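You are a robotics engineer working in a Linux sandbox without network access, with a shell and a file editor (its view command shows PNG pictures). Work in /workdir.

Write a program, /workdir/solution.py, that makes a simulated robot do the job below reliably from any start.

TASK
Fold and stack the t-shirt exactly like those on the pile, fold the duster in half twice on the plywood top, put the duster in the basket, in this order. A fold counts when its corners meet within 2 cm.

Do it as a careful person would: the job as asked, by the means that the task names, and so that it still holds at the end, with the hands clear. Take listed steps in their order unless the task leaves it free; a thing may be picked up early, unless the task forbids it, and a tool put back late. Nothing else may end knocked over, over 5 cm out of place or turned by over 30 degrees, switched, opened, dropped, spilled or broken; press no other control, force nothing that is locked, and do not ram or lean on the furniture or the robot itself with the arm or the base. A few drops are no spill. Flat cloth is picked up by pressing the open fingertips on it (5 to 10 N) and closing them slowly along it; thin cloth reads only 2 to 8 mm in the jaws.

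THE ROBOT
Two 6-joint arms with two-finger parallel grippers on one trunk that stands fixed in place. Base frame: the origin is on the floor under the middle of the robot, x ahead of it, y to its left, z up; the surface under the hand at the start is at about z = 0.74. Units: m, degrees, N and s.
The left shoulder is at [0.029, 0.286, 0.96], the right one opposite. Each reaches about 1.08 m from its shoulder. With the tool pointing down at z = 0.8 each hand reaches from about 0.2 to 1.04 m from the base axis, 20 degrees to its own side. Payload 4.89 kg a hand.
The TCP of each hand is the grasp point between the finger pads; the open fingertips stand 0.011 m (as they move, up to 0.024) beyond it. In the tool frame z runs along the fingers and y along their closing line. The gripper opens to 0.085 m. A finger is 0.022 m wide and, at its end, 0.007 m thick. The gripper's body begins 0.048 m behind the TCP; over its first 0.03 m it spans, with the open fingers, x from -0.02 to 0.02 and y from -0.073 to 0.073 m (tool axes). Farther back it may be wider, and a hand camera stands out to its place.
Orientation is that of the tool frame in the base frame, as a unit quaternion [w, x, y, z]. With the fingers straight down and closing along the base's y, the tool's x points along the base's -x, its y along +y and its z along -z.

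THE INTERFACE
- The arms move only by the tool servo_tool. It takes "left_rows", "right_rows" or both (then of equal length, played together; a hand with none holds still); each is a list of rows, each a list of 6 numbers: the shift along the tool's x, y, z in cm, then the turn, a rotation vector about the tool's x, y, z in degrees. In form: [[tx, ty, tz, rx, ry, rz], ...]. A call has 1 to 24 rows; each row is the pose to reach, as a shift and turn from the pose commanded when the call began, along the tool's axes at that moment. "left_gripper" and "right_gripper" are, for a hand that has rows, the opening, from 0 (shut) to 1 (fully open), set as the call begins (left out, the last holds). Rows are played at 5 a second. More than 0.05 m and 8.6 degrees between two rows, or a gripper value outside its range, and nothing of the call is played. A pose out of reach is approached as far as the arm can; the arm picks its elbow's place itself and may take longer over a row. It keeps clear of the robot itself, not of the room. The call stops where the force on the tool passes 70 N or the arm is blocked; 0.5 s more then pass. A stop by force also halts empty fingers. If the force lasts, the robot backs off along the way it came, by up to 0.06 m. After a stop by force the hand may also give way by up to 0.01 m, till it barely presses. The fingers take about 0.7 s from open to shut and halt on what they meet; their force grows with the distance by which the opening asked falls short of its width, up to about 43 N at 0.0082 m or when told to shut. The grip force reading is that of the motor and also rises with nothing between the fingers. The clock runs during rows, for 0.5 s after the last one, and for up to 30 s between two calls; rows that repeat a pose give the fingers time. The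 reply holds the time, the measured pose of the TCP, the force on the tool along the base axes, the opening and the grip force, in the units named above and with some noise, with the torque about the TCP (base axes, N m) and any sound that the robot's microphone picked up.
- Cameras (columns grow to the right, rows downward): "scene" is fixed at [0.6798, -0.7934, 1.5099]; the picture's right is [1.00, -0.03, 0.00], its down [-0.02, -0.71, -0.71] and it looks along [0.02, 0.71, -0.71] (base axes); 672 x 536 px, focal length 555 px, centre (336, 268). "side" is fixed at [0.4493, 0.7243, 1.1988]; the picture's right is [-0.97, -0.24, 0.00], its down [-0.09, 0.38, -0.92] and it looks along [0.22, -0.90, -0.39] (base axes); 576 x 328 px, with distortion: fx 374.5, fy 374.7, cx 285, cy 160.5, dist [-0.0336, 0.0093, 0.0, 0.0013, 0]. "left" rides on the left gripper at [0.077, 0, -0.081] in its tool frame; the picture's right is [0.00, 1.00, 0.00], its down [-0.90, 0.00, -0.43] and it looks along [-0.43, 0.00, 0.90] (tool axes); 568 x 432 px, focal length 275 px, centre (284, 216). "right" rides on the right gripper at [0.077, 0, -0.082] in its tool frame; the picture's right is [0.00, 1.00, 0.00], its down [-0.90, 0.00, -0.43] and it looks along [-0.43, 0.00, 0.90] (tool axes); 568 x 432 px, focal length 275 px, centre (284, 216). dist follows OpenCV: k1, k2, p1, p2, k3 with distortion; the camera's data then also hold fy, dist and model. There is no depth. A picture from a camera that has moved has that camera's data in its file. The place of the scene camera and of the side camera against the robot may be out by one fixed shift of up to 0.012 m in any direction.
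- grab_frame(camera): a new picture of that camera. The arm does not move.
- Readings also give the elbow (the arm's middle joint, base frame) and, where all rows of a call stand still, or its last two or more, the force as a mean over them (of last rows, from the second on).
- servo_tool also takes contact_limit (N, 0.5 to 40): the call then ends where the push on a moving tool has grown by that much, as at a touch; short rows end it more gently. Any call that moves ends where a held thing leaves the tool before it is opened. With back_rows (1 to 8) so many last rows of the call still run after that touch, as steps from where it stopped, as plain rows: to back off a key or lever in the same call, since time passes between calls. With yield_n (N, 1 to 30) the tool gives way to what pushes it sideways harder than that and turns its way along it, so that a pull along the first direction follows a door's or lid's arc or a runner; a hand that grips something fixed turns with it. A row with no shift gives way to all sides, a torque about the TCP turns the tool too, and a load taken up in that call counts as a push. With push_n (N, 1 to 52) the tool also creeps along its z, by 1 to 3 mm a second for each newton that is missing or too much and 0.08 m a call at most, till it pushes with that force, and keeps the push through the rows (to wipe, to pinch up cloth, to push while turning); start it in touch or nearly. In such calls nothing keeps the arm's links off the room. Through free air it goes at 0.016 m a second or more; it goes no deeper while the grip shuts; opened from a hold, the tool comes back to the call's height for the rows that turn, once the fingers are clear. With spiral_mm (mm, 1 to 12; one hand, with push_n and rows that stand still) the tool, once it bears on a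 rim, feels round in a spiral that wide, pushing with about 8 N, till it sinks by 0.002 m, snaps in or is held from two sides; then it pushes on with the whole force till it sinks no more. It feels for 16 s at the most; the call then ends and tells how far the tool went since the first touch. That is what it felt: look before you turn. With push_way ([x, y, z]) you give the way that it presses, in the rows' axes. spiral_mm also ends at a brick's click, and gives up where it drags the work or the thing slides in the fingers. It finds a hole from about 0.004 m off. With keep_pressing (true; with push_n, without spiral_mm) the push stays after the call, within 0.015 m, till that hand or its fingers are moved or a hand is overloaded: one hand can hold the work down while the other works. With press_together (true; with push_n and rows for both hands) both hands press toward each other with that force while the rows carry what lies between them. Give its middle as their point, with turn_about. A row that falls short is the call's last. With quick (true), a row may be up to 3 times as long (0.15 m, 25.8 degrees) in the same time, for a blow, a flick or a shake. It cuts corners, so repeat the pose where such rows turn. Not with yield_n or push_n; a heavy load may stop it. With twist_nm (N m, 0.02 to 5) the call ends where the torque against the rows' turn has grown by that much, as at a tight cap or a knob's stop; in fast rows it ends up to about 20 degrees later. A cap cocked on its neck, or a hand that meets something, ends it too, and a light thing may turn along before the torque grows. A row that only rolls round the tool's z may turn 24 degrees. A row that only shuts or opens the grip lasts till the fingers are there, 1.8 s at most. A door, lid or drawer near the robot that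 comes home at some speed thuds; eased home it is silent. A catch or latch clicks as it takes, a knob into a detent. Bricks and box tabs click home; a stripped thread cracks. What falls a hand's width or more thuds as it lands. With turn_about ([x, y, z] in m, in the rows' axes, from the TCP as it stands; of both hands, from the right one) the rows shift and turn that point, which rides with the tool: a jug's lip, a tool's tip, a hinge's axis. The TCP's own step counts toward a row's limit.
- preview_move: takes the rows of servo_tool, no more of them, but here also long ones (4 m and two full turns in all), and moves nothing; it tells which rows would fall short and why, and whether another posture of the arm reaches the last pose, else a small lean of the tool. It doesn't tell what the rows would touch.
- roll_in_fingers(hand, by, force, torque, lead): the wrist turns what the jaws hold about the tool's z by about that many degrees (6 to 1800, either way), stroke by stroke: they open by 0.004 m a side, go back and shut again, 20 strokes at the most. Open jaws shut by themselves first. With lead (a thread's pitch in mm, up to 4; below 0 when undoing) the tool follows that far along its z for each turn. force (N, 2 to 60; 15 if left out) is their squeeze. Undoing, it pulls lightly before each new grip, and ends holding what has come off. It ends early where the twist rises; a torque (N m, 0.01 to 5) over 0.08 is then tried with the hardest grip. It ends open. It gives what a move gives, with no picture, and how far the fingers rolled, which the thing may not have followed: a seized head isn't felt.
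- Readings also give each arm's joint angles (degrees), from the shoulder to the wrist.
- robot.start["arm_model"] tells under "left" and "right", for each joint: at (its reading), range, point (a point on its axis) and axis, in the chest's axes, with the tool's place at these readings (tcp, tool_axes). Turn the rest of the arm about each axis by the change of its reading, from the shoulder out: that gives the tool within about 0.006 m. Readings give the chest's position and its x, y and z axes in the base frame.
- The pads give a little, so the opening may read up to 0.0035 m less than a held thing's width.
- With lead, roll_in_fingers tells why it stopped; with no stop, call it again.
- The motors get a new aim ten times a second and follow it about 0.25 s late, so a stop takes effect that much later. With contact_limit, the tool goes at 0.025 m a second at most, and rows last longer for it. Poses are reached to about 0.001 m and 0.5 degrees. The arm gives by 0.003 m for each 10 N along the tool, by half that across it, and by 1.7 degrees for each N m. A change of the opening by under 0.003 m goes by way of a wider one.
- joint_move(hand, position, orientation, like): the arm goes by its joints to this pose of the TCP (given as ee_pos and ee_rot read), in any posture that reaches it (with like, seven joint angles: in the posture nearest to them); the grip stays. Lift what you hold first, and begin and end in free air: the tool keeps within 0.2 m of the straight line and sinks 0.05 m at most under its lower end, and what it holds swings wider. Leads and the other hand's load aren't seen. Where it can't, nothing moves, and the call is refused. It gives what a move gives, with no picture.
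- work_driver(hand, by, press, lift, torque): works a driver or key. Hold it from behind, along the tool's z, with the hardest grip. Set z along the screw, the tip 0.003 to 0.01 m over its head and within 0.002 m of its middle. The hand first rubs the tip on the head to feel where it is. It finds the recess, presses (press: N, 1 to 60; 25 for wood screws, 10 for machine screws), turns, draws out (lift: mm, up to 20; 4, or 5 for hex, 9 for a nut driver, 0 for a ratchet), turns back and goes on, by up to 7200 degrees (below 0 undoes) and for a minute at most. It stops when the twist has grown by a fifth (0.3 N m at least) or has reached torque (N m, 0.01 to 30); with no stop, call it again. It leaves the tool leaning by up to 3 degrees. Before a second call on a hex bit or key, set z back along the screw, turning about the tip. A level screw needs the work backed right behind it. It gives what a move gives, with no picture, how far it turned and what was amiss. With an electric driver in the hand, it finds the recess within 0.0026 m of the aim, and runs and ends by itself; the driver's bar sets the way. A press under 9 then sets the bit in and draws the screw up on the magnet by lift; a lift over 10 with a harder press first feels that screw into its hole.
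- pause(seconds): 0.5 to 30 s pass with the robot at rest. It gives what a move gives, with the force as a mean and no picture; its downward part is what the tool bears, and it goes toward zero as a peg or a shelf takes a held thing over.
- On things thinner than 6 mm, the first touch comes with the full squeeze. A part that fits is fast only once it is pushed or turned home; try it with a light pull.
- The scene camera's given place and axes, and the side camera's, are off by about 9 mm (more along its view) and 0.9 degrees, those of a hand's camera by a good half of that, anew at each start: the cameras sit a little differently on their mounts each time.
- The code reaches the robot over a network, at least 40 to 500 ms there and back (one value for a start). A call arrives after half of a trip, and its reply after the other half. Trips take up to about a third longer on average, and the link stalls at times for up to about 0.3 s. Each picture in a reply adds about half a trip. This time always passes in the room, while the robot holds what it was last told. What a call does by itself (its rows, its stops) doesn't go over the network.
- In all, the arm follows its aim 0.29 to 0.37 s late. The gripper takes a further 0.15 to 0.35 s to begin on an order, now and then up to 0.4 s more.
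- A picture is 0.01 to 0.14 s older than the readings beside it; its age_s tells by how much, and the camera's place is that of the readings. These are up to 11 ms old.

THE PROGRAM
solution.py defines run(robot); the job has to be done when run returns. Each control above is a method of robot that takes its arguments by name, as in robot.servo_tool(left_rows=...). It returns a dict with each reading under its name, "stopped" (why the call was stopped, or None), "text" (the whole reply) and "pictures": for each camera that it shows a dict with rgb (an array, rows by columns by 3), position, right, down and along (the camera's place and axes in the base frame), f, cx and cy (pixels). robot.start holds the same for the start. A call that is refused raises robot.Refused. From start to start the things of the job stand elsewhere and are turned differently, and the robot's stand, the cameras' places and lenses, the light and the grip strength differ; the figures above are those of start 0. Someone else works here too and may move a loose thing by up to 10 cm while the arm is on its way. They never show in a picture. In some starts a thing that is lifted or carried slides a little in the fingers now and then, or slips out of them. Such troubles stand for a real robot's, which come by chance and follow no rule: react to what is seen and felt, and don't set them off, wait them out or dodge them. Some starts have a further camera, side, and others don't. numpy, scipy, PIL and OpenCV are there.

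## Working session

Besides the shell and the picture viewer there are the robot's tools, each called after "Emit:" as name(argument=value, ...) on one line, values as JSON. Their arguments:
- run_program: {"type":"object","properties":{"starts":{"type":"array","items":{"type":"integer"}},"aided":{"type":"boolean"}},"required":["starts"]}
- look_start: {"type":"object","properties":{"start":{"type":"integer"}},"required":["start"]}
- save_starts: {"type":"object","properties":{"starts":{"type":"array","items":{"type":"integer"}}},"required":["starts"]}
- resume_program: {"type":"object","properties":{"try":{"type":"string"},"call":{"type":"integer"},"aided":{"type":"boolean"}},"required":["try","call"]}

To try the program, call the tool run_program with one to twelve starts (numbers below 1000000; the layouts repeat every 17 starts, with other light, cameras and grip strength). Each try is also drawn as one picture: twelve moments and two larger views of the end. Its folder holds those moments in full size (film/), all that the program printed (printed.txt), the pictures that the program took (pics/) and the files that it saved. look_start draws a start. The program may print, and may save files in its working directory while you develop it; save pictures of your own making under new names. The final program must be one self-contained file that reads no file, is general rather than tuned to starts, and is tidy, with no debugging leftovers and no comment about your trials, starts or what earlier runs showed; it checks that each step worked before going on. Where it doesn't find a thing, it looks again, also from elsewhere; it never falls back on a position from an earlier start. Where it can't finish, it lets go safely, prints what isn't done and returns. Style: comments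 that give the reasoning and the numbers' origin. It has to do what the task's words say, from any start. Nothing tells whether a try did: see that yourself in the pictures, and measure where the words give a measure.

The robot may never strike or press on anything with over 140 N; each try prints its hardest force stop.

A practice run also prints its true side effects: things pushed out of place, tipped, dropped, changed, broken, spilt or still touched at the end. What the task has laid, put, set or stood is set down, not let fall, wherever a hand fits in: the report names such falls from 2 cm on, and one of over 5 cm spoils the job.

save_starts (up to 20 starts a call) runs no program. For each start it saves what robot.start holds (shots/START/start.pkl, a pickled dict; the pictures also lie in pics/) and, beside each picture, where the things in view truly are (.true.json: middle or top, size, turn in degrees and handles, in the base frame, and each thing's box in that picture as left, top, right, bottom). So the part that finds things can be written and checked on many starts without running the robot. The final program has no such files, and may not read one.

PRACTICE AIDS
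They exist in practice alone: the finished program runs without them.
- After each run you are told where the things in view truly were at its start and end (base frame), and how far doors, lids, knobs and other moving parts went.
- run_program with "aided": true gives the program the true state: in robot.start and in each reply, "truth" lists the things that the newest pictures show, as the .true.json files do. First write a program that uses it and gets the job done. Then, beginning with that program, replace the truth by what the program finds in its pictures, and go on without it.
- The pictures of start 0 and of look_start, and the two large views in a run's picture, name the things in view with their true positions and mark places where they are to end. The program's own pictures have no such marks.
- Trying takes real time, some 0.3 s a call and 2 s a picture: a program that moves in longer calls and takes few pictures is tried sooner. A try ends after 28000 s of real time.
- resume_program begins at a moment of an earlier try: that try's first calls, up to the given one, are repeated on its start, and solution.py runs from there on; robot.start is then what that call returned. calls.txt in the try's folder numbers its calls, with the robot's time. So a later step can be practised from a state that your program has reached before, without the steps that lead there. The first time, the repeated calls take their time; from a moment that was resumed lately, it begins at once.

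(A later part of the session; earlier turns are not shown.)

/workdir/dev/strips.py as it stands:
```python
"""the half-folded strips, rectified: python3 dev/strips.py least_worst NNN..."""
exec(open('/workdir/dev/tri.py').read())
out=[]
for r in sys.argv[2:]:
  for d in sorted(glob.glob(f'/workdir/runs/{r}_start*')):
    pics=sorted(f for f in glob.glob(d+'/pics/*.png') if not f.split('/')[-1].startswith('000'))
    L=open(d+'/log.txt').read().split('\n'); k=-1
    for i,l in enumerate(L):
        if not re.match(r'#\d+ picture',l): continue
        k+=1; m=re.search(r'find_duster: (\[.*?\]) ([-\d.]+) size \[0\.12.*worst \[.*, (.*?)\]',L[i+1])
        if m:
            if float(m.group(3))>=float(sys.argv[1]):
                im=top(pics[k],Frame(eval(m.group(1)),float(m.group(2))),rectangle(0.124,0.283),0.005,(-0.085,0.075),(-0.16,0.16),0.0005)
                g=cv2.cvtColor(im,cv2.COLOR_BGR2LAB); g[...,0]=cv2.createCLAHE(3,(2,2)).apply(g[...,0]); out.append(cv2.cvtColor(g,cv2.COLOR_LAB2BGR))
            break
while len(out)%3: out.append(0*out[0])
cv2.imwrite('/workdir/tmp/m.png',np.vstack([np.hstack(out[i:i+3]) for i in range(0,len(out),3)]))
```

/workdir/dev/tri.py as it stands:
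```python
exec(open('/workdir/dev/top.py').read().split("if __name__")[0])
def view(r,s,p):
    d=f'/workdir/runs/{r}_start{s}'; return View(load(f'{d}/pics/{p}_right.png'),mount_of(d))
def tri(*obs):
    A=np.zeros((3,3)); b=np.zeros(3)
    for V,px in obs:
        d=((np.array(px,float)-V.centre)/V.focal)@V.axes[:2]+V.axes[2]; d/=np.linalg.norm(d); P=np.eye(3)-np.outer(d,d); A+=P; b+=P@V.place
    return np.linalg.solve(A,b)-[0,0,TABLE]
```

```bash
cd /workdir && python3 dev/strips.py 0 031; for s in 478 488; do echo == $s; awk '/size \[0.12/{p=1} p' runs/031_start$s/log.txt | head -32 | cut -c1-190; done
```

```text
== 478
   find_duster: [0.581, -0.311] 63.7 size [0.125, 0.283] worst [0.007, 0.012, 0.019] gap 0.008
#40 [676s t=117.5] fold_again/pick_up/go | l [0.607, -0.263, 0.853] F[0.4, 0.3, -0.5] o0.0851 | r [0.56, -0.355, 0.85] F[0.3, 1.2, -0.3] o0.085
#41 picture right
   has_moved: False
#42 [682s t=120.3] new/pinch/go | l [0.606, -0.264, 0.776] F[0.2, 0.2, -0.2] o0.0503 | r [0.56, -0.356, 0.775] F[0.6, 0.2, 3.2] o0.0504
#43 [689s t=122.2] pick_up/new/pinch push | l [0.604, -0.264, 0.763] F[-1.0, 1.3, 8.2] o0.0508 | r [0.559, -0.357, 0.767] F[1.0, 0.0, -0.6] o0.0504
#44 [695s t=123.7] pick_up/new/pinch push | l [0.604, -0.264, 0.763] F[1.3, 0.8, 7.3] o0.0508 | r [0.56, -0.356, 0.763] F[0.2, 0.0, 2.2] o0.0504
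#45 [702s t=125.2] pick_up/new/pinch push | l [0.604, -0.264, 0.763] F[1.2, 1.2, 7.1] o0.0508 | r [0.56, -0.356, 0.763] F[-0.8, -1.7, 6.8] o0.0508
#46 [716s t=127.7] new/pinch/slide_fingers push | l [0.604, -0.264, 0.766] F[-2.2, -1.2, 7.1] o0.0244 | r [0.561, -0.356, 0.766] F[0.8, 0.6, 7.3] o0.0247
#47 [731s t=130.9] new/pinch/slide_fingers shut | l [0.604, -0.264, 0.767] F[-1.9, -1.2, 6.6] o0.0025 | r [0.56, -0.356, 0.767] F[0.9, 0.0, 6.8] o0.0115
   pinch: [0.0025, 0.0115]
#48 [740s t=132.8] pick_up/undo_pinch/slide_fingers push | l [0.605, -0.264, 0.766] F[0.0, -0.2, 7.7] o0.0177 | r [0.56, -0.356, 0.767] F[-0.2, 0.0, 7.2] o0.0179
#49 [749s t=134.7] pick_up/undo_pinch/slide_fingers push | l [0.604, -0.265, 0.765] F[0.8, -1.9, 6.9] o0.0312 | r [0.56, -0.356, 0.766] F[-0.7, 0.1, 5.3] o0.0298
#50 [758s t=136.8] pick_up/undo_pinch/slide_fingers push | l [0.604, -0.265, 0.764] F[-0.2, -1.8, 6.2] o0.0407 | r [0.56, -0.356, 0.765] F[0.4, -1.1, 6.9] o0.0413
#51 [765s t=138.7] pick_up/undo_pinch/slide_fingers push | l [0.604, -0.265, 0.763] F[-1.1, -0.7, 5.6] o0.0511 | r [0.56, -0.356, 0.763] F[-0.2, 0.7, 3.9] o0.05
#52 [771s t=140.2] pick_up/undo_pinch/go | l [0.603, -0.263, 0.786] F[0.3, 0.2, -0.8] o0.0497 | r [0.56, -0.357, 0.786] F[1.0, 0.2, 0.3] o0.05
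#53 [775s t=142.2] new/pinch/go | l [0.603, -0.262, 0.774] F[-0.3, 0.6, 0.2] o0.0497 | r [0.56, -0.356, 0.776] F[-1.1, -0.3, -0.4] o0.05
#54 [781s t=144.1] pick_up/new/pinch push | l [0.605, -0.265, 0.763] F[-0.7, 1.4, 8.0] o0.0503 | r [0.56, -0.355, 0.763] F[-2.2, 0.4, 6.3] o0.0505
#55 [788s t=145.5] pick_up/new/pinch push | l [0.605, -0.265, 0.763] F[0.8, 2.0, 6.6] o0.0503 | r [0.56, -0.354, 0.763] F[-1.0, -1.5, 7.6] o0.0505
#56 [799s t=148.0] new/pinch/slide_fingers push | l [0.605, -0.265, 0.766] F[0.7, -1.4, 6.9] o0.0249 | r [0.56, -0.355, 0.766] F[-0.3, 0.2, 7.6] o0.0248
#57 [813s t=151.0] new/pinch/slide_fingers shut | l [0.605, -0.265, 0.766] F[0.4, -1.1, 8.0] o0.0095 | r [0.56, -0.355, 0.767] F[1.1, -1.2, 6.8] o0.01
   pinch: [0.0095, 0.01]
#58 [822s t=153.1] pick_up/undo_pinch/slide_fingers push | l [0.605, -0.265, 0.766] F[0.0, -1.5, 6.3] o0.0173 | r [0.56, -0.354, 0.767] F[-1.6, 1.3, 7.5] o0.0178
#59 [830s t=155.0] pick_up/undo_pinch/slide_fingers push | l [0.605, -0.265, 0.766] F[-1.0, -1.1, 5.8] o0.0308 | r [0.56, -0.355, 0.766] F[-0.6, 0.4, 5.9] o0.0308
#60 [837s t=156.9] pick_up/undo_pinch/slide_fingers push | l [0.605, -0.264, 0.764] F[-1.1, 0.2, 7.4] o0.0402 | r [0.56, -0.355, 0.765] F[-0.9, 0.5, 7.4] o0.0416
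#61 [845s t=158.8] pick_up/undo_pinch/slide_fingers push | l [0.605, -0.265, 0.763] F[0.2, -0.9, 6.4] o0.0508 | r [0.56, -0.355, 0.763] F[-0.5, -1.1, 5.0] o0.0502
#62 [850s t=160.3] pick_up/undo_pinch/go | l [0.604, -0.264, 0.787] F[-0.6, 0.9, 0.9] o0.0505 | r [0.56, -0.355, 0.786] F[0.7, 0.5, 0.5] o0.0499
#63 [854s t=162.2] new/pinch/go | l [0.605, -0.264, 0.774] F[-0.2, 0.6, 0.2] o0.0505 | r [0.559, -0.356, 0.776] F[0.4, -1.1, 0.8] o0.0499
#64 [859s t=164.1] pick_up/new/pinch push | l [0.605, -0.265, 0.763] F[-0.8, 1.6, 5.8] o0.0509 | r [0.56, -0.354, 0.764] F[-1.2, 1.3, 6.6] o0.0509
#65 [865s t=165.6] pick_up/new/pinch push | l [0.605, -0.265, 0.763] F[-0.3, 0.8, 6.4] o0.0509 | r [0.56, -0.354, 0.764] F[-1.4, 0.2, 6.9] o0.0509
#66 [878s t=168.1] new/pinch/slide_fingers push | l [0.605, -0.265, 0.766] F[2.0, -1.1, 6.3] o0.0245 | r [0.56, -0.354, 0.766] F[-0.4, 0.0, 5.5] o0.0239
#67 [910s t=174.4] new/pinch/slide_fingers shut | l [0.605, -0.265, 0.766] F[0.6, -0.8, 6.6] o0.009 | r [0.56, -0.354, 0.767] F[0.5, -0.3, 6.5] o0.0081
== 488
   find_duster: [0.587, -0.325] 58.5 size [0.124, 0.283] worst [0.005, 0.013, 0.023] gap 0.010
#40 [662s t=113.0] fold_again/pick_up/go | l [0.613, -0.285, 0.851] F[0.1, -0.2, -0.2] o0.0852 | r [0.563, -0.364, 0.851] F[0.3, 0.3, 0.3] o0.0848
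#41 picture right
   has_moved: False
#42 [668s t=115.4] new/pinch/go | l [0.612, -0.285, 0.775] F[-0.5, -0.1, 0.5] o0.05 | r [0.564, -0.365, 0.774] F[-1.0, 0.4, -0.4] o0.0503
#43 [676s t=117.2] pick_up/new/pinch push | l [0.612, -0.285, 0.764] F[0.5, 0.8, 8.9] o0.0507 | r [0.563, -0.364, 0.763] F[-0.7, -0.5, 4.8] o0.0503
#44 [681s t=118.5] pick_up/new/pinch push | l [0.612, -0.285, 0.764] F[0.2, 1.1, 7.3] o0.0507 | r [0.563, -0.364, 0.763] F[-1.8, -0.4, 7.8] o0.0504
#45 [694s t=120.8] new/pinch/slide_fingers push | l [0.611, -0.286, 0.767] F[-1.0, -0.6, 7.5] o0.0231 | r [0.564, -0.364, 0.766] F[-1.2, 1.0, 7.9] o0.0249
#46 [730s t=126.9] new/pinch/slide_fingers shut | l [0.611, -0.285, 0.767] F[-0.5, -1.1, 6.3] o0.0026 | r [0.563, -0.364, 0.766] F[0.4, 1.5, 2.9] o0.0034
   pinch: [0.0026, 0.0034]
#47 [739s t=128.6] pick_up/undo_pinch/slide_fingers push | l [0.612, -0.286, 0.767] F[0.4, 0.0, 6.7] o0.0175
#48 [746s t=130.2] pick_up/undo_pinch/slide_fingers push | l [0.612, -0.286, 0.766] F[0.0, 0.1, 6.8] o0.0307
#49 [756s t=132.0] pick_up/undo_pinch/slide_fingers push | l [0.612, -0.285, 0.765] F[-1.3, 0.9, 7.3] o0.0408
#50 [764s t=133.4] pick_up/undo_pinch/slide_fingers push | l [0.612, -0.285, 0.763] F[0.1, 1.2, 4.5] o0.05
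#51 [771s t=134.8] pick_up/undo_pinch/go | l [0.611, -0.285, 0.787] F[1.0, 0.3, -0.1] o0.0494
#52 [778s t=136.5] new/pinch/go | l [0.612, -0.284, 0.775] F[0.4, 0.4, 0.4] o0.0494
#53 [787s t=138.2] pick_up/new/pinch push | l [0.612, -0.285, 0.764] F[-0.6, 1.5, 8.2] o0.0507
#54 [793s t=139.5] pick_up/new/pinch push | l [0.612, -0.285, 0.764] F[-1.3, 0.8, 7.7] o0.0506
#55 [807s t=141.8] new/pinch/slide_fingers push | l [0.612, -0.285, 0.767] F[0.3, -0.6, 7.0] o0.0234
#56 [826s t=144.5] new/pinch/slide_fingers shut | l [0.612, -0.286, 0.768] F[-1.0, 1.6, 6.6] o0.0036
   pinch: [0.0036, 0.0034]
#57 [838s t=146.2] pick_up/undo_pinch/slide_fingers push | l [0.612, -0.285, 0.767] F[-0.3, 1.3, 6.7] o0.0181
#58 [846s t=147.9] pick_up/undo_pinch/slide_fingers push | l [0.612, -0.286, 0.766] F[-0.6, 2.0, 7.3] o0.0301
#59 [856s t=149.4] pick_up/undo_pinch/slide_fingers push | l [0.612, -0.286, 0.765] F[-0.9, 1.4, 6.9] o0.0404
#60 [866s t=151.1] pick_up/undo_pinch/slide_fingers push | l [0.611, -0.286, 0.763] F[0.3, 1.0, 6.0] o0.0507
#61 [871s t=152.4] pick_up/undo_pinch/go | l [0.612, -0.286, 0.785] F[-1.1, -0.1, 0.1] o0.0504
#62 [880s t=154.1] new/pinch/go | l [0.613, -0.285, 0.774] F[-0.1, -1.2, 0.9] o0.0504
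#63 [889s t=155.8] pick_up/new/pinch push | l [0.612, -0.286, 0.764] F[-0.4, 1.1, 7.9] o0.051
#64 [898s t=157.1] pick_up/new/pinch push | l [0.612, -0.286, 0.764] F[-1.1, 2.4, 8.6] o0.0506
#65 [910s t=159.0] new/pinch/slide_fingers push | l [0.612, -0.286, 0.767] F[2.1, -1.0, 6.3] o0.0252
#66 [920s t=160.9] new/pinch/slide_fingers shut | l [0.613, -0.286, 0.767] F[1.8, -2.1, 7.4] o0.0132
   pinch: [0.0132, 0.0034]
```

View /workdir/tmp/m.png

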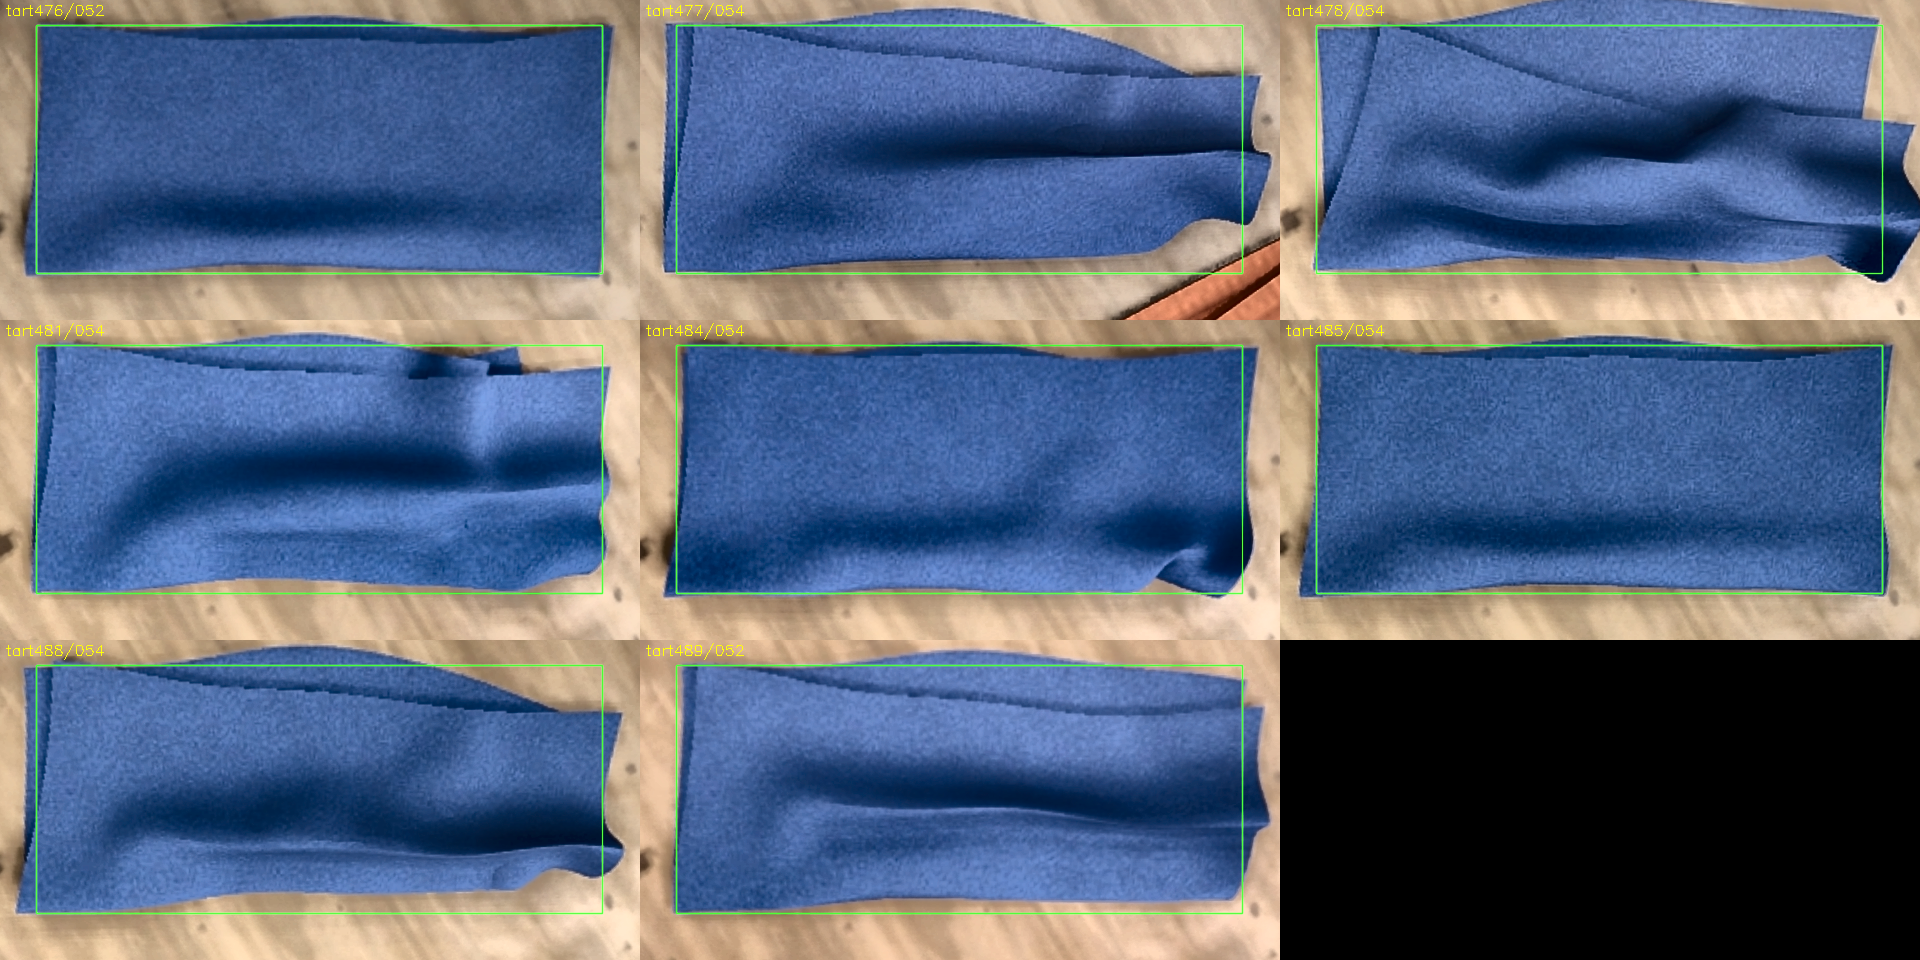

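```bash
cd /workdir && for d in runs/031_start476 runs/031_start485 runs/031_start478 runs/031_start489 runs/031_start477 runs/031_start488 runs/030_start442 runs/030_start474; do echo == $d; awk '/size \[0.24|size \[0.25/{p=1} /size \[0.12/{if(p)exit} p' $d/log.txt | grep -v picture | sed -E 's/\[[0-9]+s t=/[t=/' | cut -c1-190 | tail -n +5; done
```

```text
== runs/031_start476
#27 [t=61.2] new/pinch/go | l [0.816, 0.203, 0.778] F[0.3, 0.0, 0.9] o0.045 | r [0.854, -0.035, 0.778] F[-0.3, -0.6, 0.6] o0.045
#28 [t=62.7] pick_up/new/pinch push | l [0.816, 0.204, 0.767] F[0.1, 0.1, 7.6] o0.0455 | r [0.856, -0.034, 0.767] F[-0.4, -0.1, 6.9] o0.045
#29 [t=64.6] new/pinch/slide_fingers push | l [0.816, 0.203, 0.77] F[-0.5, 0.1, 7.2] o0.0223 | r [0.856, -0.034, 0.77] F[-0.7, -0.5, 7.3] o0.022
#30 [t=70.4] new/pinch/slide_fingers shut | l [0.817, 0.204, 0.77] F[0.4, -1.4, 7.0] o0.0028 | r [0.856, -0.034, 0.77] F[-0.3, 0.8, 7.3] o0.0022
   pinch: [0.0028, 0.0022]
#31 [t=72.1] pick_up/carry/go | l [0.815, 0.204, 0.8] F[-0.5, -0.7, -0.6] o0.0028 | r [0.854, -0.034, 0.802] F[-0.2, 1.1, 1.4] o0.0022
#32 [t=74.2] pick_up/carry/go | l [0.786, 0.198, 0.991] F[0.0, -0.5, -0.6] o0.0028 | r [0.826, -0.039, 0.991] F[0.6, 0.5, 0.0] o0.0022
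#33 [t=77.0] fold_once/carry/go | l [0.602, -0.059, 0.991] F[0.4, -0.5, -0.1] o0.0028 | r [0.786, -0.215, 0.99] F[0.1, 0.0, -0.4] o0.0022
#34 [t=79.7] draw_down/carry/go | l [0.566, -0.112, 0.9] F[0.0, -0.4, -0.7] o0.0028 | r [0.776, -0.231, 0.9] F[0.1, 1.0, 0.6] o0.0022
#35 [t=83.3] draw_down/carry/go | l [0.455, -0.304, 0.773] F[2.0, -1.8, 0.2] o0.0028 | r [0.665, -0.425, 0.773] F[-1.6, 1.0, -0.8] o0.0022
#36 [t=85.2] lay/let_go/go | l [0.455, -0.304, 0.772] F[-0.1, -0.2, -0.7] o0.0278 | r [0.665, -0.425, 0.773] F[0.1, -0.8, -0.6] o0.0284
#37 [t=86.9] lay/let_go/go | l [0.441, -0.324, 0.892] F[0.1, -0.4, -0.1] o0.0278 | r [0.653, -0.446, 0.893] F[-0.4, 0.1, -1.0] o0.0284
== runs/031_start485
#27 [t=72.7] new/pinch/go | l [0.814, 0.226, 0.778] F[-0.1, -0.2, 0.1] o0.0451 | r [0.804, -0.016, 0.778] F[0.1, -0.6, 0.0] o0.0453
#28 [t=74.2] pick_up/new/pinch push | l [0.814, 0.226, 0.767] F[-0.2, 0.0, 8.6] o0.0457 | r [0.804, -0.014, 0.767] F[-0.8, -1.5, 8.0] o0.0454
#29 [t=76.4] new/pinch/slide_fingers push | l [0.814, 0.226, 0.77] F[-0.3, -2.0, 6.0] o0.0205 | r [0.804, -0.014, 0.77] F[0.4, 1.1, 6.7] o0.0218
#30 [t=82.3] new/pinch/slide_fingers shut | l [0.814, 0.226, 0.77] F[0.1, -1.5, 7.2] o0.0028 | r [0.804, -0.014, 0.77] F[0.5, 1.2, 7.9] o0.0025
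   pinch: [0.0028, 0.0025]
#31 [t=84.0] pick_up/carry/go | l [0.814, 0.225, 0.802] F[0.5, -0.1, -1.4] o0.0028 | r [0.803, -0.013, 0.802] F[-0.3, 0.0, -0.4] o0.0025
#32 [t=86.2] pick_up/carry/go | l [0.783, 0.226, 0.992] F[0.3, -0.8, -0.5] o0.0028 | r [0.774, -0.012, 0.99] F[-0.7, 0.0, -1.0] o0.0025
#33 [t=89.2] fold_once/carry/go | l [0.6, -0.053, 0.992] F[-0.1, -0.7, 0.0] o0.0028 | r [0.776, -0.214, 0.992] F[0.2, 0.4, -0.7] o0.0025
#34 [t=92.0] draw_down/carry/go | l [0.566, -0.112, 0.903] F[0.5, -0.7, -0.5] o0.0028 | r [0.775, -0.23, 0.901] F[-1.0, 0.9, 0.2] o0.0025
#35 [t=95.7] draw_down/carry/go | l [0.454, -0.304, 0.774] F[1.4, -0.4, -0.7] o0.0028 | r [0.664, -0.424, 0.773] F[-2.1, 1.7, -0.2] o0.0025
#36 [t=97.6] lay/let_go/go | l [0.454, -0.305, 0.774] F[0.6, -0.1, 0.2] o0.0282 | r [0.664, -0.424, 0.773] F[0.5, -0.6, -0.3] o0.0275
#37 [t=99.4] lay/let_go/go | l [0.441, -0.326, 0.893] F[0.6, -0.2, -0.1] o0.0282 | r [0.652, -0.446, 0.893] F[0.4, -0.2, 0.0] o0.0275
== runs/031_start478
#27 [t=76.0] new/pinch/go | l [0.84, 0.187, 0.778] F[-0.4, -0.2, 0.5] o0.0454 | r [0.858, -0.054, 0.776] F[0.0, -1.1, -0.1] o0.0455
#28 [t=77.8] pick_up/new/pinch push | l [0.843, 0.187, 0.767] F[-1.4, 0.3, 9.1] o0.0458 | r [0.858, -0.053, 0.767] F[-0.2, -1.6, 9.6] o0.0461
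#29 [t=80.5] new/pinch/slide_fingers push | l [0.842, 0.187, 0.77] F[0.2, -0.4, 7.4] o0.0207 | r [0.858, -0.053, 0.77] F[-1.6, 2.2, 8.0] o0.0224
#30 [t=86.8] new/pinch/slide_fingers shut | l [0.842, 0.187, 0.77] F[1.4, -1.7, 8.2] o0.0026 | r [0.858, -0.052, 0.77] F[0.0, 1.7, 6.9] o0.0023
   pinch: [0.0026, 0.0023]
#31 [t=88.9] pick_up/carry/go | l [0.842, 0.186, 0.802] F[1.1, -2.6, -0.1] o0.0026 | r [0.857, -0.054, 0.801] F[-0.2, 1.5, -0.7] o0.0023
#32 [t=91.4] pick_up/carry/go | l [0.811, 0.186, 0.988] F[-0.7, -0.9, -0.6] o0.0026 | r [0.827, -0.053, 0.99] F[0.0, 0.3, -0.7] o0.0023
#33 [t=94.8] fold_once/carry/go | l [0.609, -0.063, 0.994] F[1.4, -0.3, 0.1] o0.0026 | r [0.786, -0.221, 0.992] F[0.0, -0.3, -0.3] o0.0023
#34 [t=97.9] draw_down/carry/go | l [0.57, -0.109, 0.903] F[0.1, 0.5, -1.0] o0.0026 | r [0.775, -0.229, 0.9] F[-0.3, -0.3, 0.4] o0.0023
#35 [t=102.0] draw_down/carry/go | l [0.458, -0.303, 0.772] F[0.6, -0.6, 0.5] o0.0026 | r [0.663, -0.423, 0.77] F[-0.8, 0.9, 1.2] o0.0023
#36 [t=104.4] lay/let_go/go | l [0.458, -0.303, 0.772] F[-0.6, -0.2, -1.2] o0.0278 | r [0.664, -0.423, 0.77] F[0.2, 0.1, 0.5] o0.0283
#37 [t=106.5] lay/let_go/go | l [0.443, -0.325, 0.893] F[-0.3, 0.1, -0.4] o0.0278 | r [0.651, -0.444, 0.892] F[-0.3, -0.2, -0.1] o0.0283
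== runs/031_start489
#27 [t=63.7] new/pinch/go | l [0.805, 0.203, 0.776] F[0.9, -0.6, -0.8] o0.045 | r [0.812, -0.036, 0.775] F[0.4, 0.8, -0.1] o0.0452
#28 [t=65.2] pick_up/new/pinch push | l [0.807, 0.203, 0.767] F[-1.3, 0.1, 8.2] o0.0456 | r [0.81, -0.036, 0.767] F[-0.6, 0.1, 7.4] o0.0455
#29 [t=67.2] new/pinch/slide_fingers push | l [0.807, 0.203, 0.77] F[0.6, -0.7, 8.3] o0.0224 | r [0.81, -0.035, 0.77] F[-1.5, 1.4, 6.7] o0.0225
#30 [t=73.1] new/pinch/slide_fingers shut | l [0.807, 0.203, 0.77] F[2.5, -2.3, 4.8] o0.0028 | r [0.81, -0.035, 0.77] F[1.4, 1.8, 8.0] o0.0028
   pinch: [0.0028, 0.0028]
#31 [t=74.8] pick_up/carry/go | l [0.806, 0.202, 0.802] F[0.4, -0.6, -0.5] o0.0028 | r [0.81, -0.036, 0.802] F[-0.6, -0.4, -0.3] o0.0024
#32 [t=77.0] pick_up/carry/go | l [0.777, 0.202, 0.991] F[0.3, 0.3, -0.6] o0.0028 | r [0.78, -0.035, 0.99] F[-0.6, 0.2, -0.2] o0.0024
#33 [t=79.9] fold_once/carry/go | l [0.596, -0.06, 0.991] F[1.7, -1.7, -0.3] o0.0022 | r [0.776, -0.219, 0.992] F[-1.6, 1.7, 0.2] o0.0024
#34 [t=82.6] draw_down/carry/go | l [0.565, -0.114, 0.898] F[0.3, -0.9, 0.0] o0.0022 | r [0.773, -0.231, 0.899] F[-0.4, 0.3, 0.4] o0.0024
#35 [t=86.2] draw_down/carry/go | l [0.456, -0.304, 0.774] F[1.3, -0.2, 0.4] o0.0022 | r [0.664, -0.422, 0.773] F[-0.5, 0.1, 0.2] o0.0024
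#36 [t=88.1] lay/let_go/go | l [0.456, -0.304, 0.774] F[0.0, -0.3, 0.5] o0.0275 | r [0.664, -0.422, 0.773] F[-0.3, -0.9, -0.7] o0.0275
#37 [t=89.8] lay/let_go/go | l [0.447, -0.324, 0.892] F[0.1, -0.2, -1.0] o0.0275 | r [0.652, -0.442, 0.89] F[0.3, -0.5, 0.5] o0.0275
== runs/031_start477
#27 [t=73.5] new/pinch/go | l [0.818, 0.224, 0.779] F[0.5, 0.0, -0.1] o0.0452 | r [0.797, -0.021, 0.778] F[1.0, -0.9, -0.3] o0.0453
#28 [t=75.1] pick_up/new/pinch push | l [0.819, 0.222, 0.767] F[-0.3, 0.7, 6.9] o0.0454 | r [0.797, -0.019, 0.767] F[-1.3, -1.1, 9.1] o0.0455
#29 [t=77.1] new/pinch/slide_fingers push | l [0.82, 0.222, 0.77] F[0.0, 0.7, 6.2] o0.0207 | r [0.797, -0.018, 0.77] F[-0.4, 0.2, 6.7] o0.0227
#30 [t=83.1] new/pinch/slide_fingers shut | l [0.82, 0.221, 0.77] F[-0.6, 0.1, 6.7] o0.003 | r [0.797, -0.018, 0.77] F[0.4, 1.2, 5.9] o0.0023
   pinch: [0.003, 0.0023]
#31 [t=84.8] pick_up/carry/go | l [0.819, 0.222, 0.802] F[-0.4, -0.1, 0.4] o0.0028 | r [0.796, -0.017, 0.802] F[-0.7, 0.1, -0.3] o0.0023
#32 [t=87.2] pick_up/carry/go | l [0.788, 0.224, 0.991] F[0.1, 0.2, -0.3] o0.0028 | r [0.767, -0.014, 0.994] F[-0.7, 0.4, 0.4] o0.0023
#33 [t=90.2] fold_once/carry/go | l [0.598, -0.052, 0.992] F[1.0, -0.9, 0.5] o0.0028 | r [0.775, -0.216, 0.994] F[-0.6, 1.2, -0.7] o0.0023
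#34 [t=92.9] draw_down/carry/go | l [0.569, -0.109, 0.9] F[0.9, -0.1, 0.2] o0.0028 | r [0.776, -0.231, 0.902] F[-0.8, -0.3, 0.4] o0.0023
#35 [t=96.7] draw_down/carry/go | l [0.456, -0.303, 0.774] F[0.7, -0.8, 0.5] o0.0028 | r [0.664, -0.424, 0.772] F[0.5, 0.8, 1.9] o0.0023
#36 [t=98.7] lay/let_go/go | l [0.456, -0.304, 0.774] F[-0.2, -0.3, 0.2] o0.0281 | r [0.663, -0.424, 0.771] F[0.8, -0.6, 0.3] o0.0286
#37 [t=100.5] lay/let_go/go | l [0.443, -0.322, 0.893] F[0.1, -0.5, -0.3] o0.0281 | r [0.653, -0.446, 0.894] F[0.6, 1.7, -0.6] o0.0286
== runs/031_start488
#27 [t=73.7] new/pinch/go | l [0.865, 0.188, 0.778] F[0.3, -0.8, -0.5] o0.0449 | r [0.833, -0.051, 0.778] F[1.1, -0.4, -0.3] o0.0451
#28 [t=75.4] pick_up/new/pinch push | l [0.865, 0.187, 0.767] F[-0.3, 0.0, 7.0] o0.0459 | r [0.833, -0.052, 0.767] F[-1.3, -1.1, 6.7] o0.0451
#29 [t=77.7] new/pinch/slide_fingers push | l [0.866, 0.187, 0.77] F[-1.2, 0.3, 6.2] o0.0218 | r [0.834, -0.052, 0.77] F[1.4, 0.4, 6.8] o0.0221
#30 [t=83.8] new/pinch/slide_fingers shut | l [0.866, 0.186, 0.77] F[-1.5, -0.3, 7.6] o0.0031 | r [0.834, -0.051, 0.77] F[0.4, 1.4, 5.7] o0.0023
   pinch: [0.0031, 0.0023]
#31 [t=85.7] pick_up/carry/go | l [0.866, 0.187, 0.802] F[-0.6, -0.5, 0.1] o0.0031 | r [0.834, -0.051, 0.802] F[0.0, -0.2, -0.8] o0.0023
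#32 [t=88.0] pick_up/carry/go | l [0.835, 0.19, 0.99] F[-1.5, -1.4, -1.0] o0.0031 | r [0.803, -0.048, 0.99] F[0.8, 2.4, 0.0] o0.0023
#33 [t=91.1] fold_once/carry/go | l [0.611, -0.06, 0.991] F[0.7, -0.7, -0.1] o0.0031 | r [0.783, -0.225, 0.991] F[-0.6, 0.5, -0.1] o0.0023
#34 [t=94.0] draw_down/carry/go | l [0.567, -0.111, 0.901] F[1.0, -0.8, -0.3] o0.0031 | r [0.776, -0.231, 0.901] F[-1.3, 0.2, -0.4] o0.0023
#35 [t=98.5] draw_down/carry/go | l [0.457, -0.304, 0.772] F[-0.5, -0.3, 0.3] o0.0023 | r [0.663, -0.423, 0.774] F[-0.2, 0.3, 1.6] o0.0023
#36 [t=100.5] lay/let_go/go | l [0.457, -0.304, 0.772] F[-0.3, -0.2, -0.1] o0.0283 | r [0.663, -0.423, 0.772] F[1.0, -0.1, 0.4] o0.0283
#37 [t=102.5] lay/let_go/go | l [0.442, -0.326, 0.892] F[0.4, -0.4, 0.4] o0.0283 | r [0.652, -0.446, 0.892] F[0.6, 0.8, -0.2] o0.0283
== runs/030_start442
#76 [t=179.4] new/pinch/go | l [0.814, 0.202, 0.776] F[-0.8, -0.3, 0.5] o0.0452 | r [0.853, -0.031, 0.78] F[0.2, 0.1, -0.2] o0.0453
#77 [t=181.0] pick_up/new/pinch push | l [0.814, 0.204, 0.767] F[1.1, -0.2, 8.2] o0.0457 | r [0.856, -0.034, 0.767] F[-0.9, 0.0, 7.8] o0.0455
#78 [t=183.1] new/pinch/slide_fingers push | l [0.814, 0.203, 0.77] F[0.8, 0.2, 7.2] o0.0211 | r [0.856, -0.034, 0.77] F[-1.9, 0.3, 6.2] o0.0197
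#79 [t=189.1] new/pinch/slide_fingers shut | l [0.814, 0.203, 0.77] F[0.1, 0.0, 7.4] o0.0026 | r [0.856, -0.034, 0.77] F[0.2, 0.7, 7.3] o0.0026
   pinch: [0.0026, 0.0026]
#80 [t=190.8] pick_up/carry/go | l [0.815, 0.204, 0.802] F[-0.4, 0.4, 0.0] o0.0026 | r [0.856, -0.033, 0.802] F[-0.3, 0.7, -0.6] o0.0026
#81 [t=192.9] pick_up/carry/go | l [0.785, 0.198, 0.99] F[-0.1, -1.1, 0.1] o0.0026 | r [0.825, -0.04, 0.99] F[-0.3, 0.7, -0.9] o0.0026
#82 [t=195.9] fold_once/carry/go | l [0.604, -0.06, 0.99] F[0.3, 0.0, -0.7] o0.0026 | r [0.787, -0.215, 0.992] F[-0.4, -0.4, -0.1] o0.0026
#83 [t=198.6] draw_down/carry/go | l [0.567, -0.111, 0.902] F[0.1, -0.7, -0.5] o0.0026 | r [0.776, -0.23, 0.901] F[0.5, 0.8, 0.0] o0.0026
#84 [t=202.3] draw_down/carry/go | l [0.456, -0.304, 0.773] F[0.2, 0.1, -0.2] o0.0026 | r [0.663, -0.423, 0.772] F[0.2, 0.0, -0.4] o0.0026
#85 [t=204.3] lay/let_go/go | l [0.456, -0.304, 0.773] F[0.6, 0.3, 0.7] o0.0283 | r [0.663, -0.423, 0.772] F[0.4, 0.3, -0.8] o0.0275
#86 [t=206.0] lay/let_go/go | l [0.444, -0.325, 0.892] F[0.2, 0.4, -0.5] o0.0283 | r [0.65, -0.446, 0.893] F[-0.6, 0.1, -0.3] o0.0275
== runs/030_start474
#92 [t=223.1] new/pinch/go | l [0.792, 0.221, 0.776] F[-0.2, -0.2, 0.0] o0.0448 | r [0.782, -0.021, 0.776] F[-0.2, -0.1, -0.5] o0.0446
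#93 [t=224.7] pick_up/new/pinch push | l [0.794, 0.222, 0.767] F[-1.3, -0.4, 8.0] o0.0454 | r [0.783, -0.019, 0.767] F[-0.4, 0.2, 8.3] o0.0452
#94 [t=226.7] new/pinch/slide_fingers push | l [0.795, 0.223, 0.769] F[-1.3, -0.5, 7.7] o0.022 | r [0.783, -0.019, 0.77] F[-0.2, 1.0, 7.1] o0.022
#95 [t=232.7] new/pinch/slide_fingers shut | l [0.795, 0.222, 0.77] F[0.5, -1.7, 6.5] o0.0022 | r [0.783, -0.019, 0.77] F[-1.1, 1.1, 7.2] o0.0031
   pinch: [0.0022, 0.0031]
#96 [t=234.5] pick_up/carry/go | l [0.794, 0.222, 0.803] F[0.0, -0.8, -0.5] o0.0022 | r [0.782, -0.019, 0.802] F[0.2, 1.1, 0.5] o0.0031
#97 [t=236.7] pick_up/carry/go | l [0.763, 0.224, 0.992] F[0.1, -0.6, 0.2] o0.0022 | r [0.755, -0.017, 0.992] F[-0.8, 1.0, -1.0] o0.0031
#98 [t=239.7] fold_once/carry/go | l [0.596, -0.052, 0.994] F[0.8, -0.7, 0.2] o0.0022 | r [0.773, -0.217, 0.992] F[-1.2, 1.7, 0.1] o0.0031
#99 [t=242.4] draw_down/carry/go | l [0.568, -0.111, 0.902] F[0.8, 0.6, -1.0] o0.0022 | r [0.776, -0.23, 0.901] F[-1.8, 0.0, -0.6] o0.0031
#100 [t=246.2] draw_down/carry/go | l [0.456, -0.303, 0.775] F[0.5, 0.2, -0.1] o0.0022 | r [0.663, -0.423, 0.772] F[-0.2, 0.1, 0.0] o0.0031
#101 [t=248.2] lay/let_go/go | l [0.456, -0.303, 0.775] F[-0.4, -0.4, -0.4] o0.028 | r [0.663, -0.423, 0.772] F[-0.8, -0.7, 0.0] o0.0277
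#102 [t=250.0] lay/let_go/go | l [0.441, -0.325, 0.894] F[-0.1, 0.1, -0.2] o0.028 | r [0.651, -0.447, 0.893] F[-0.1, 0.0, -0.2] o0.0277
```

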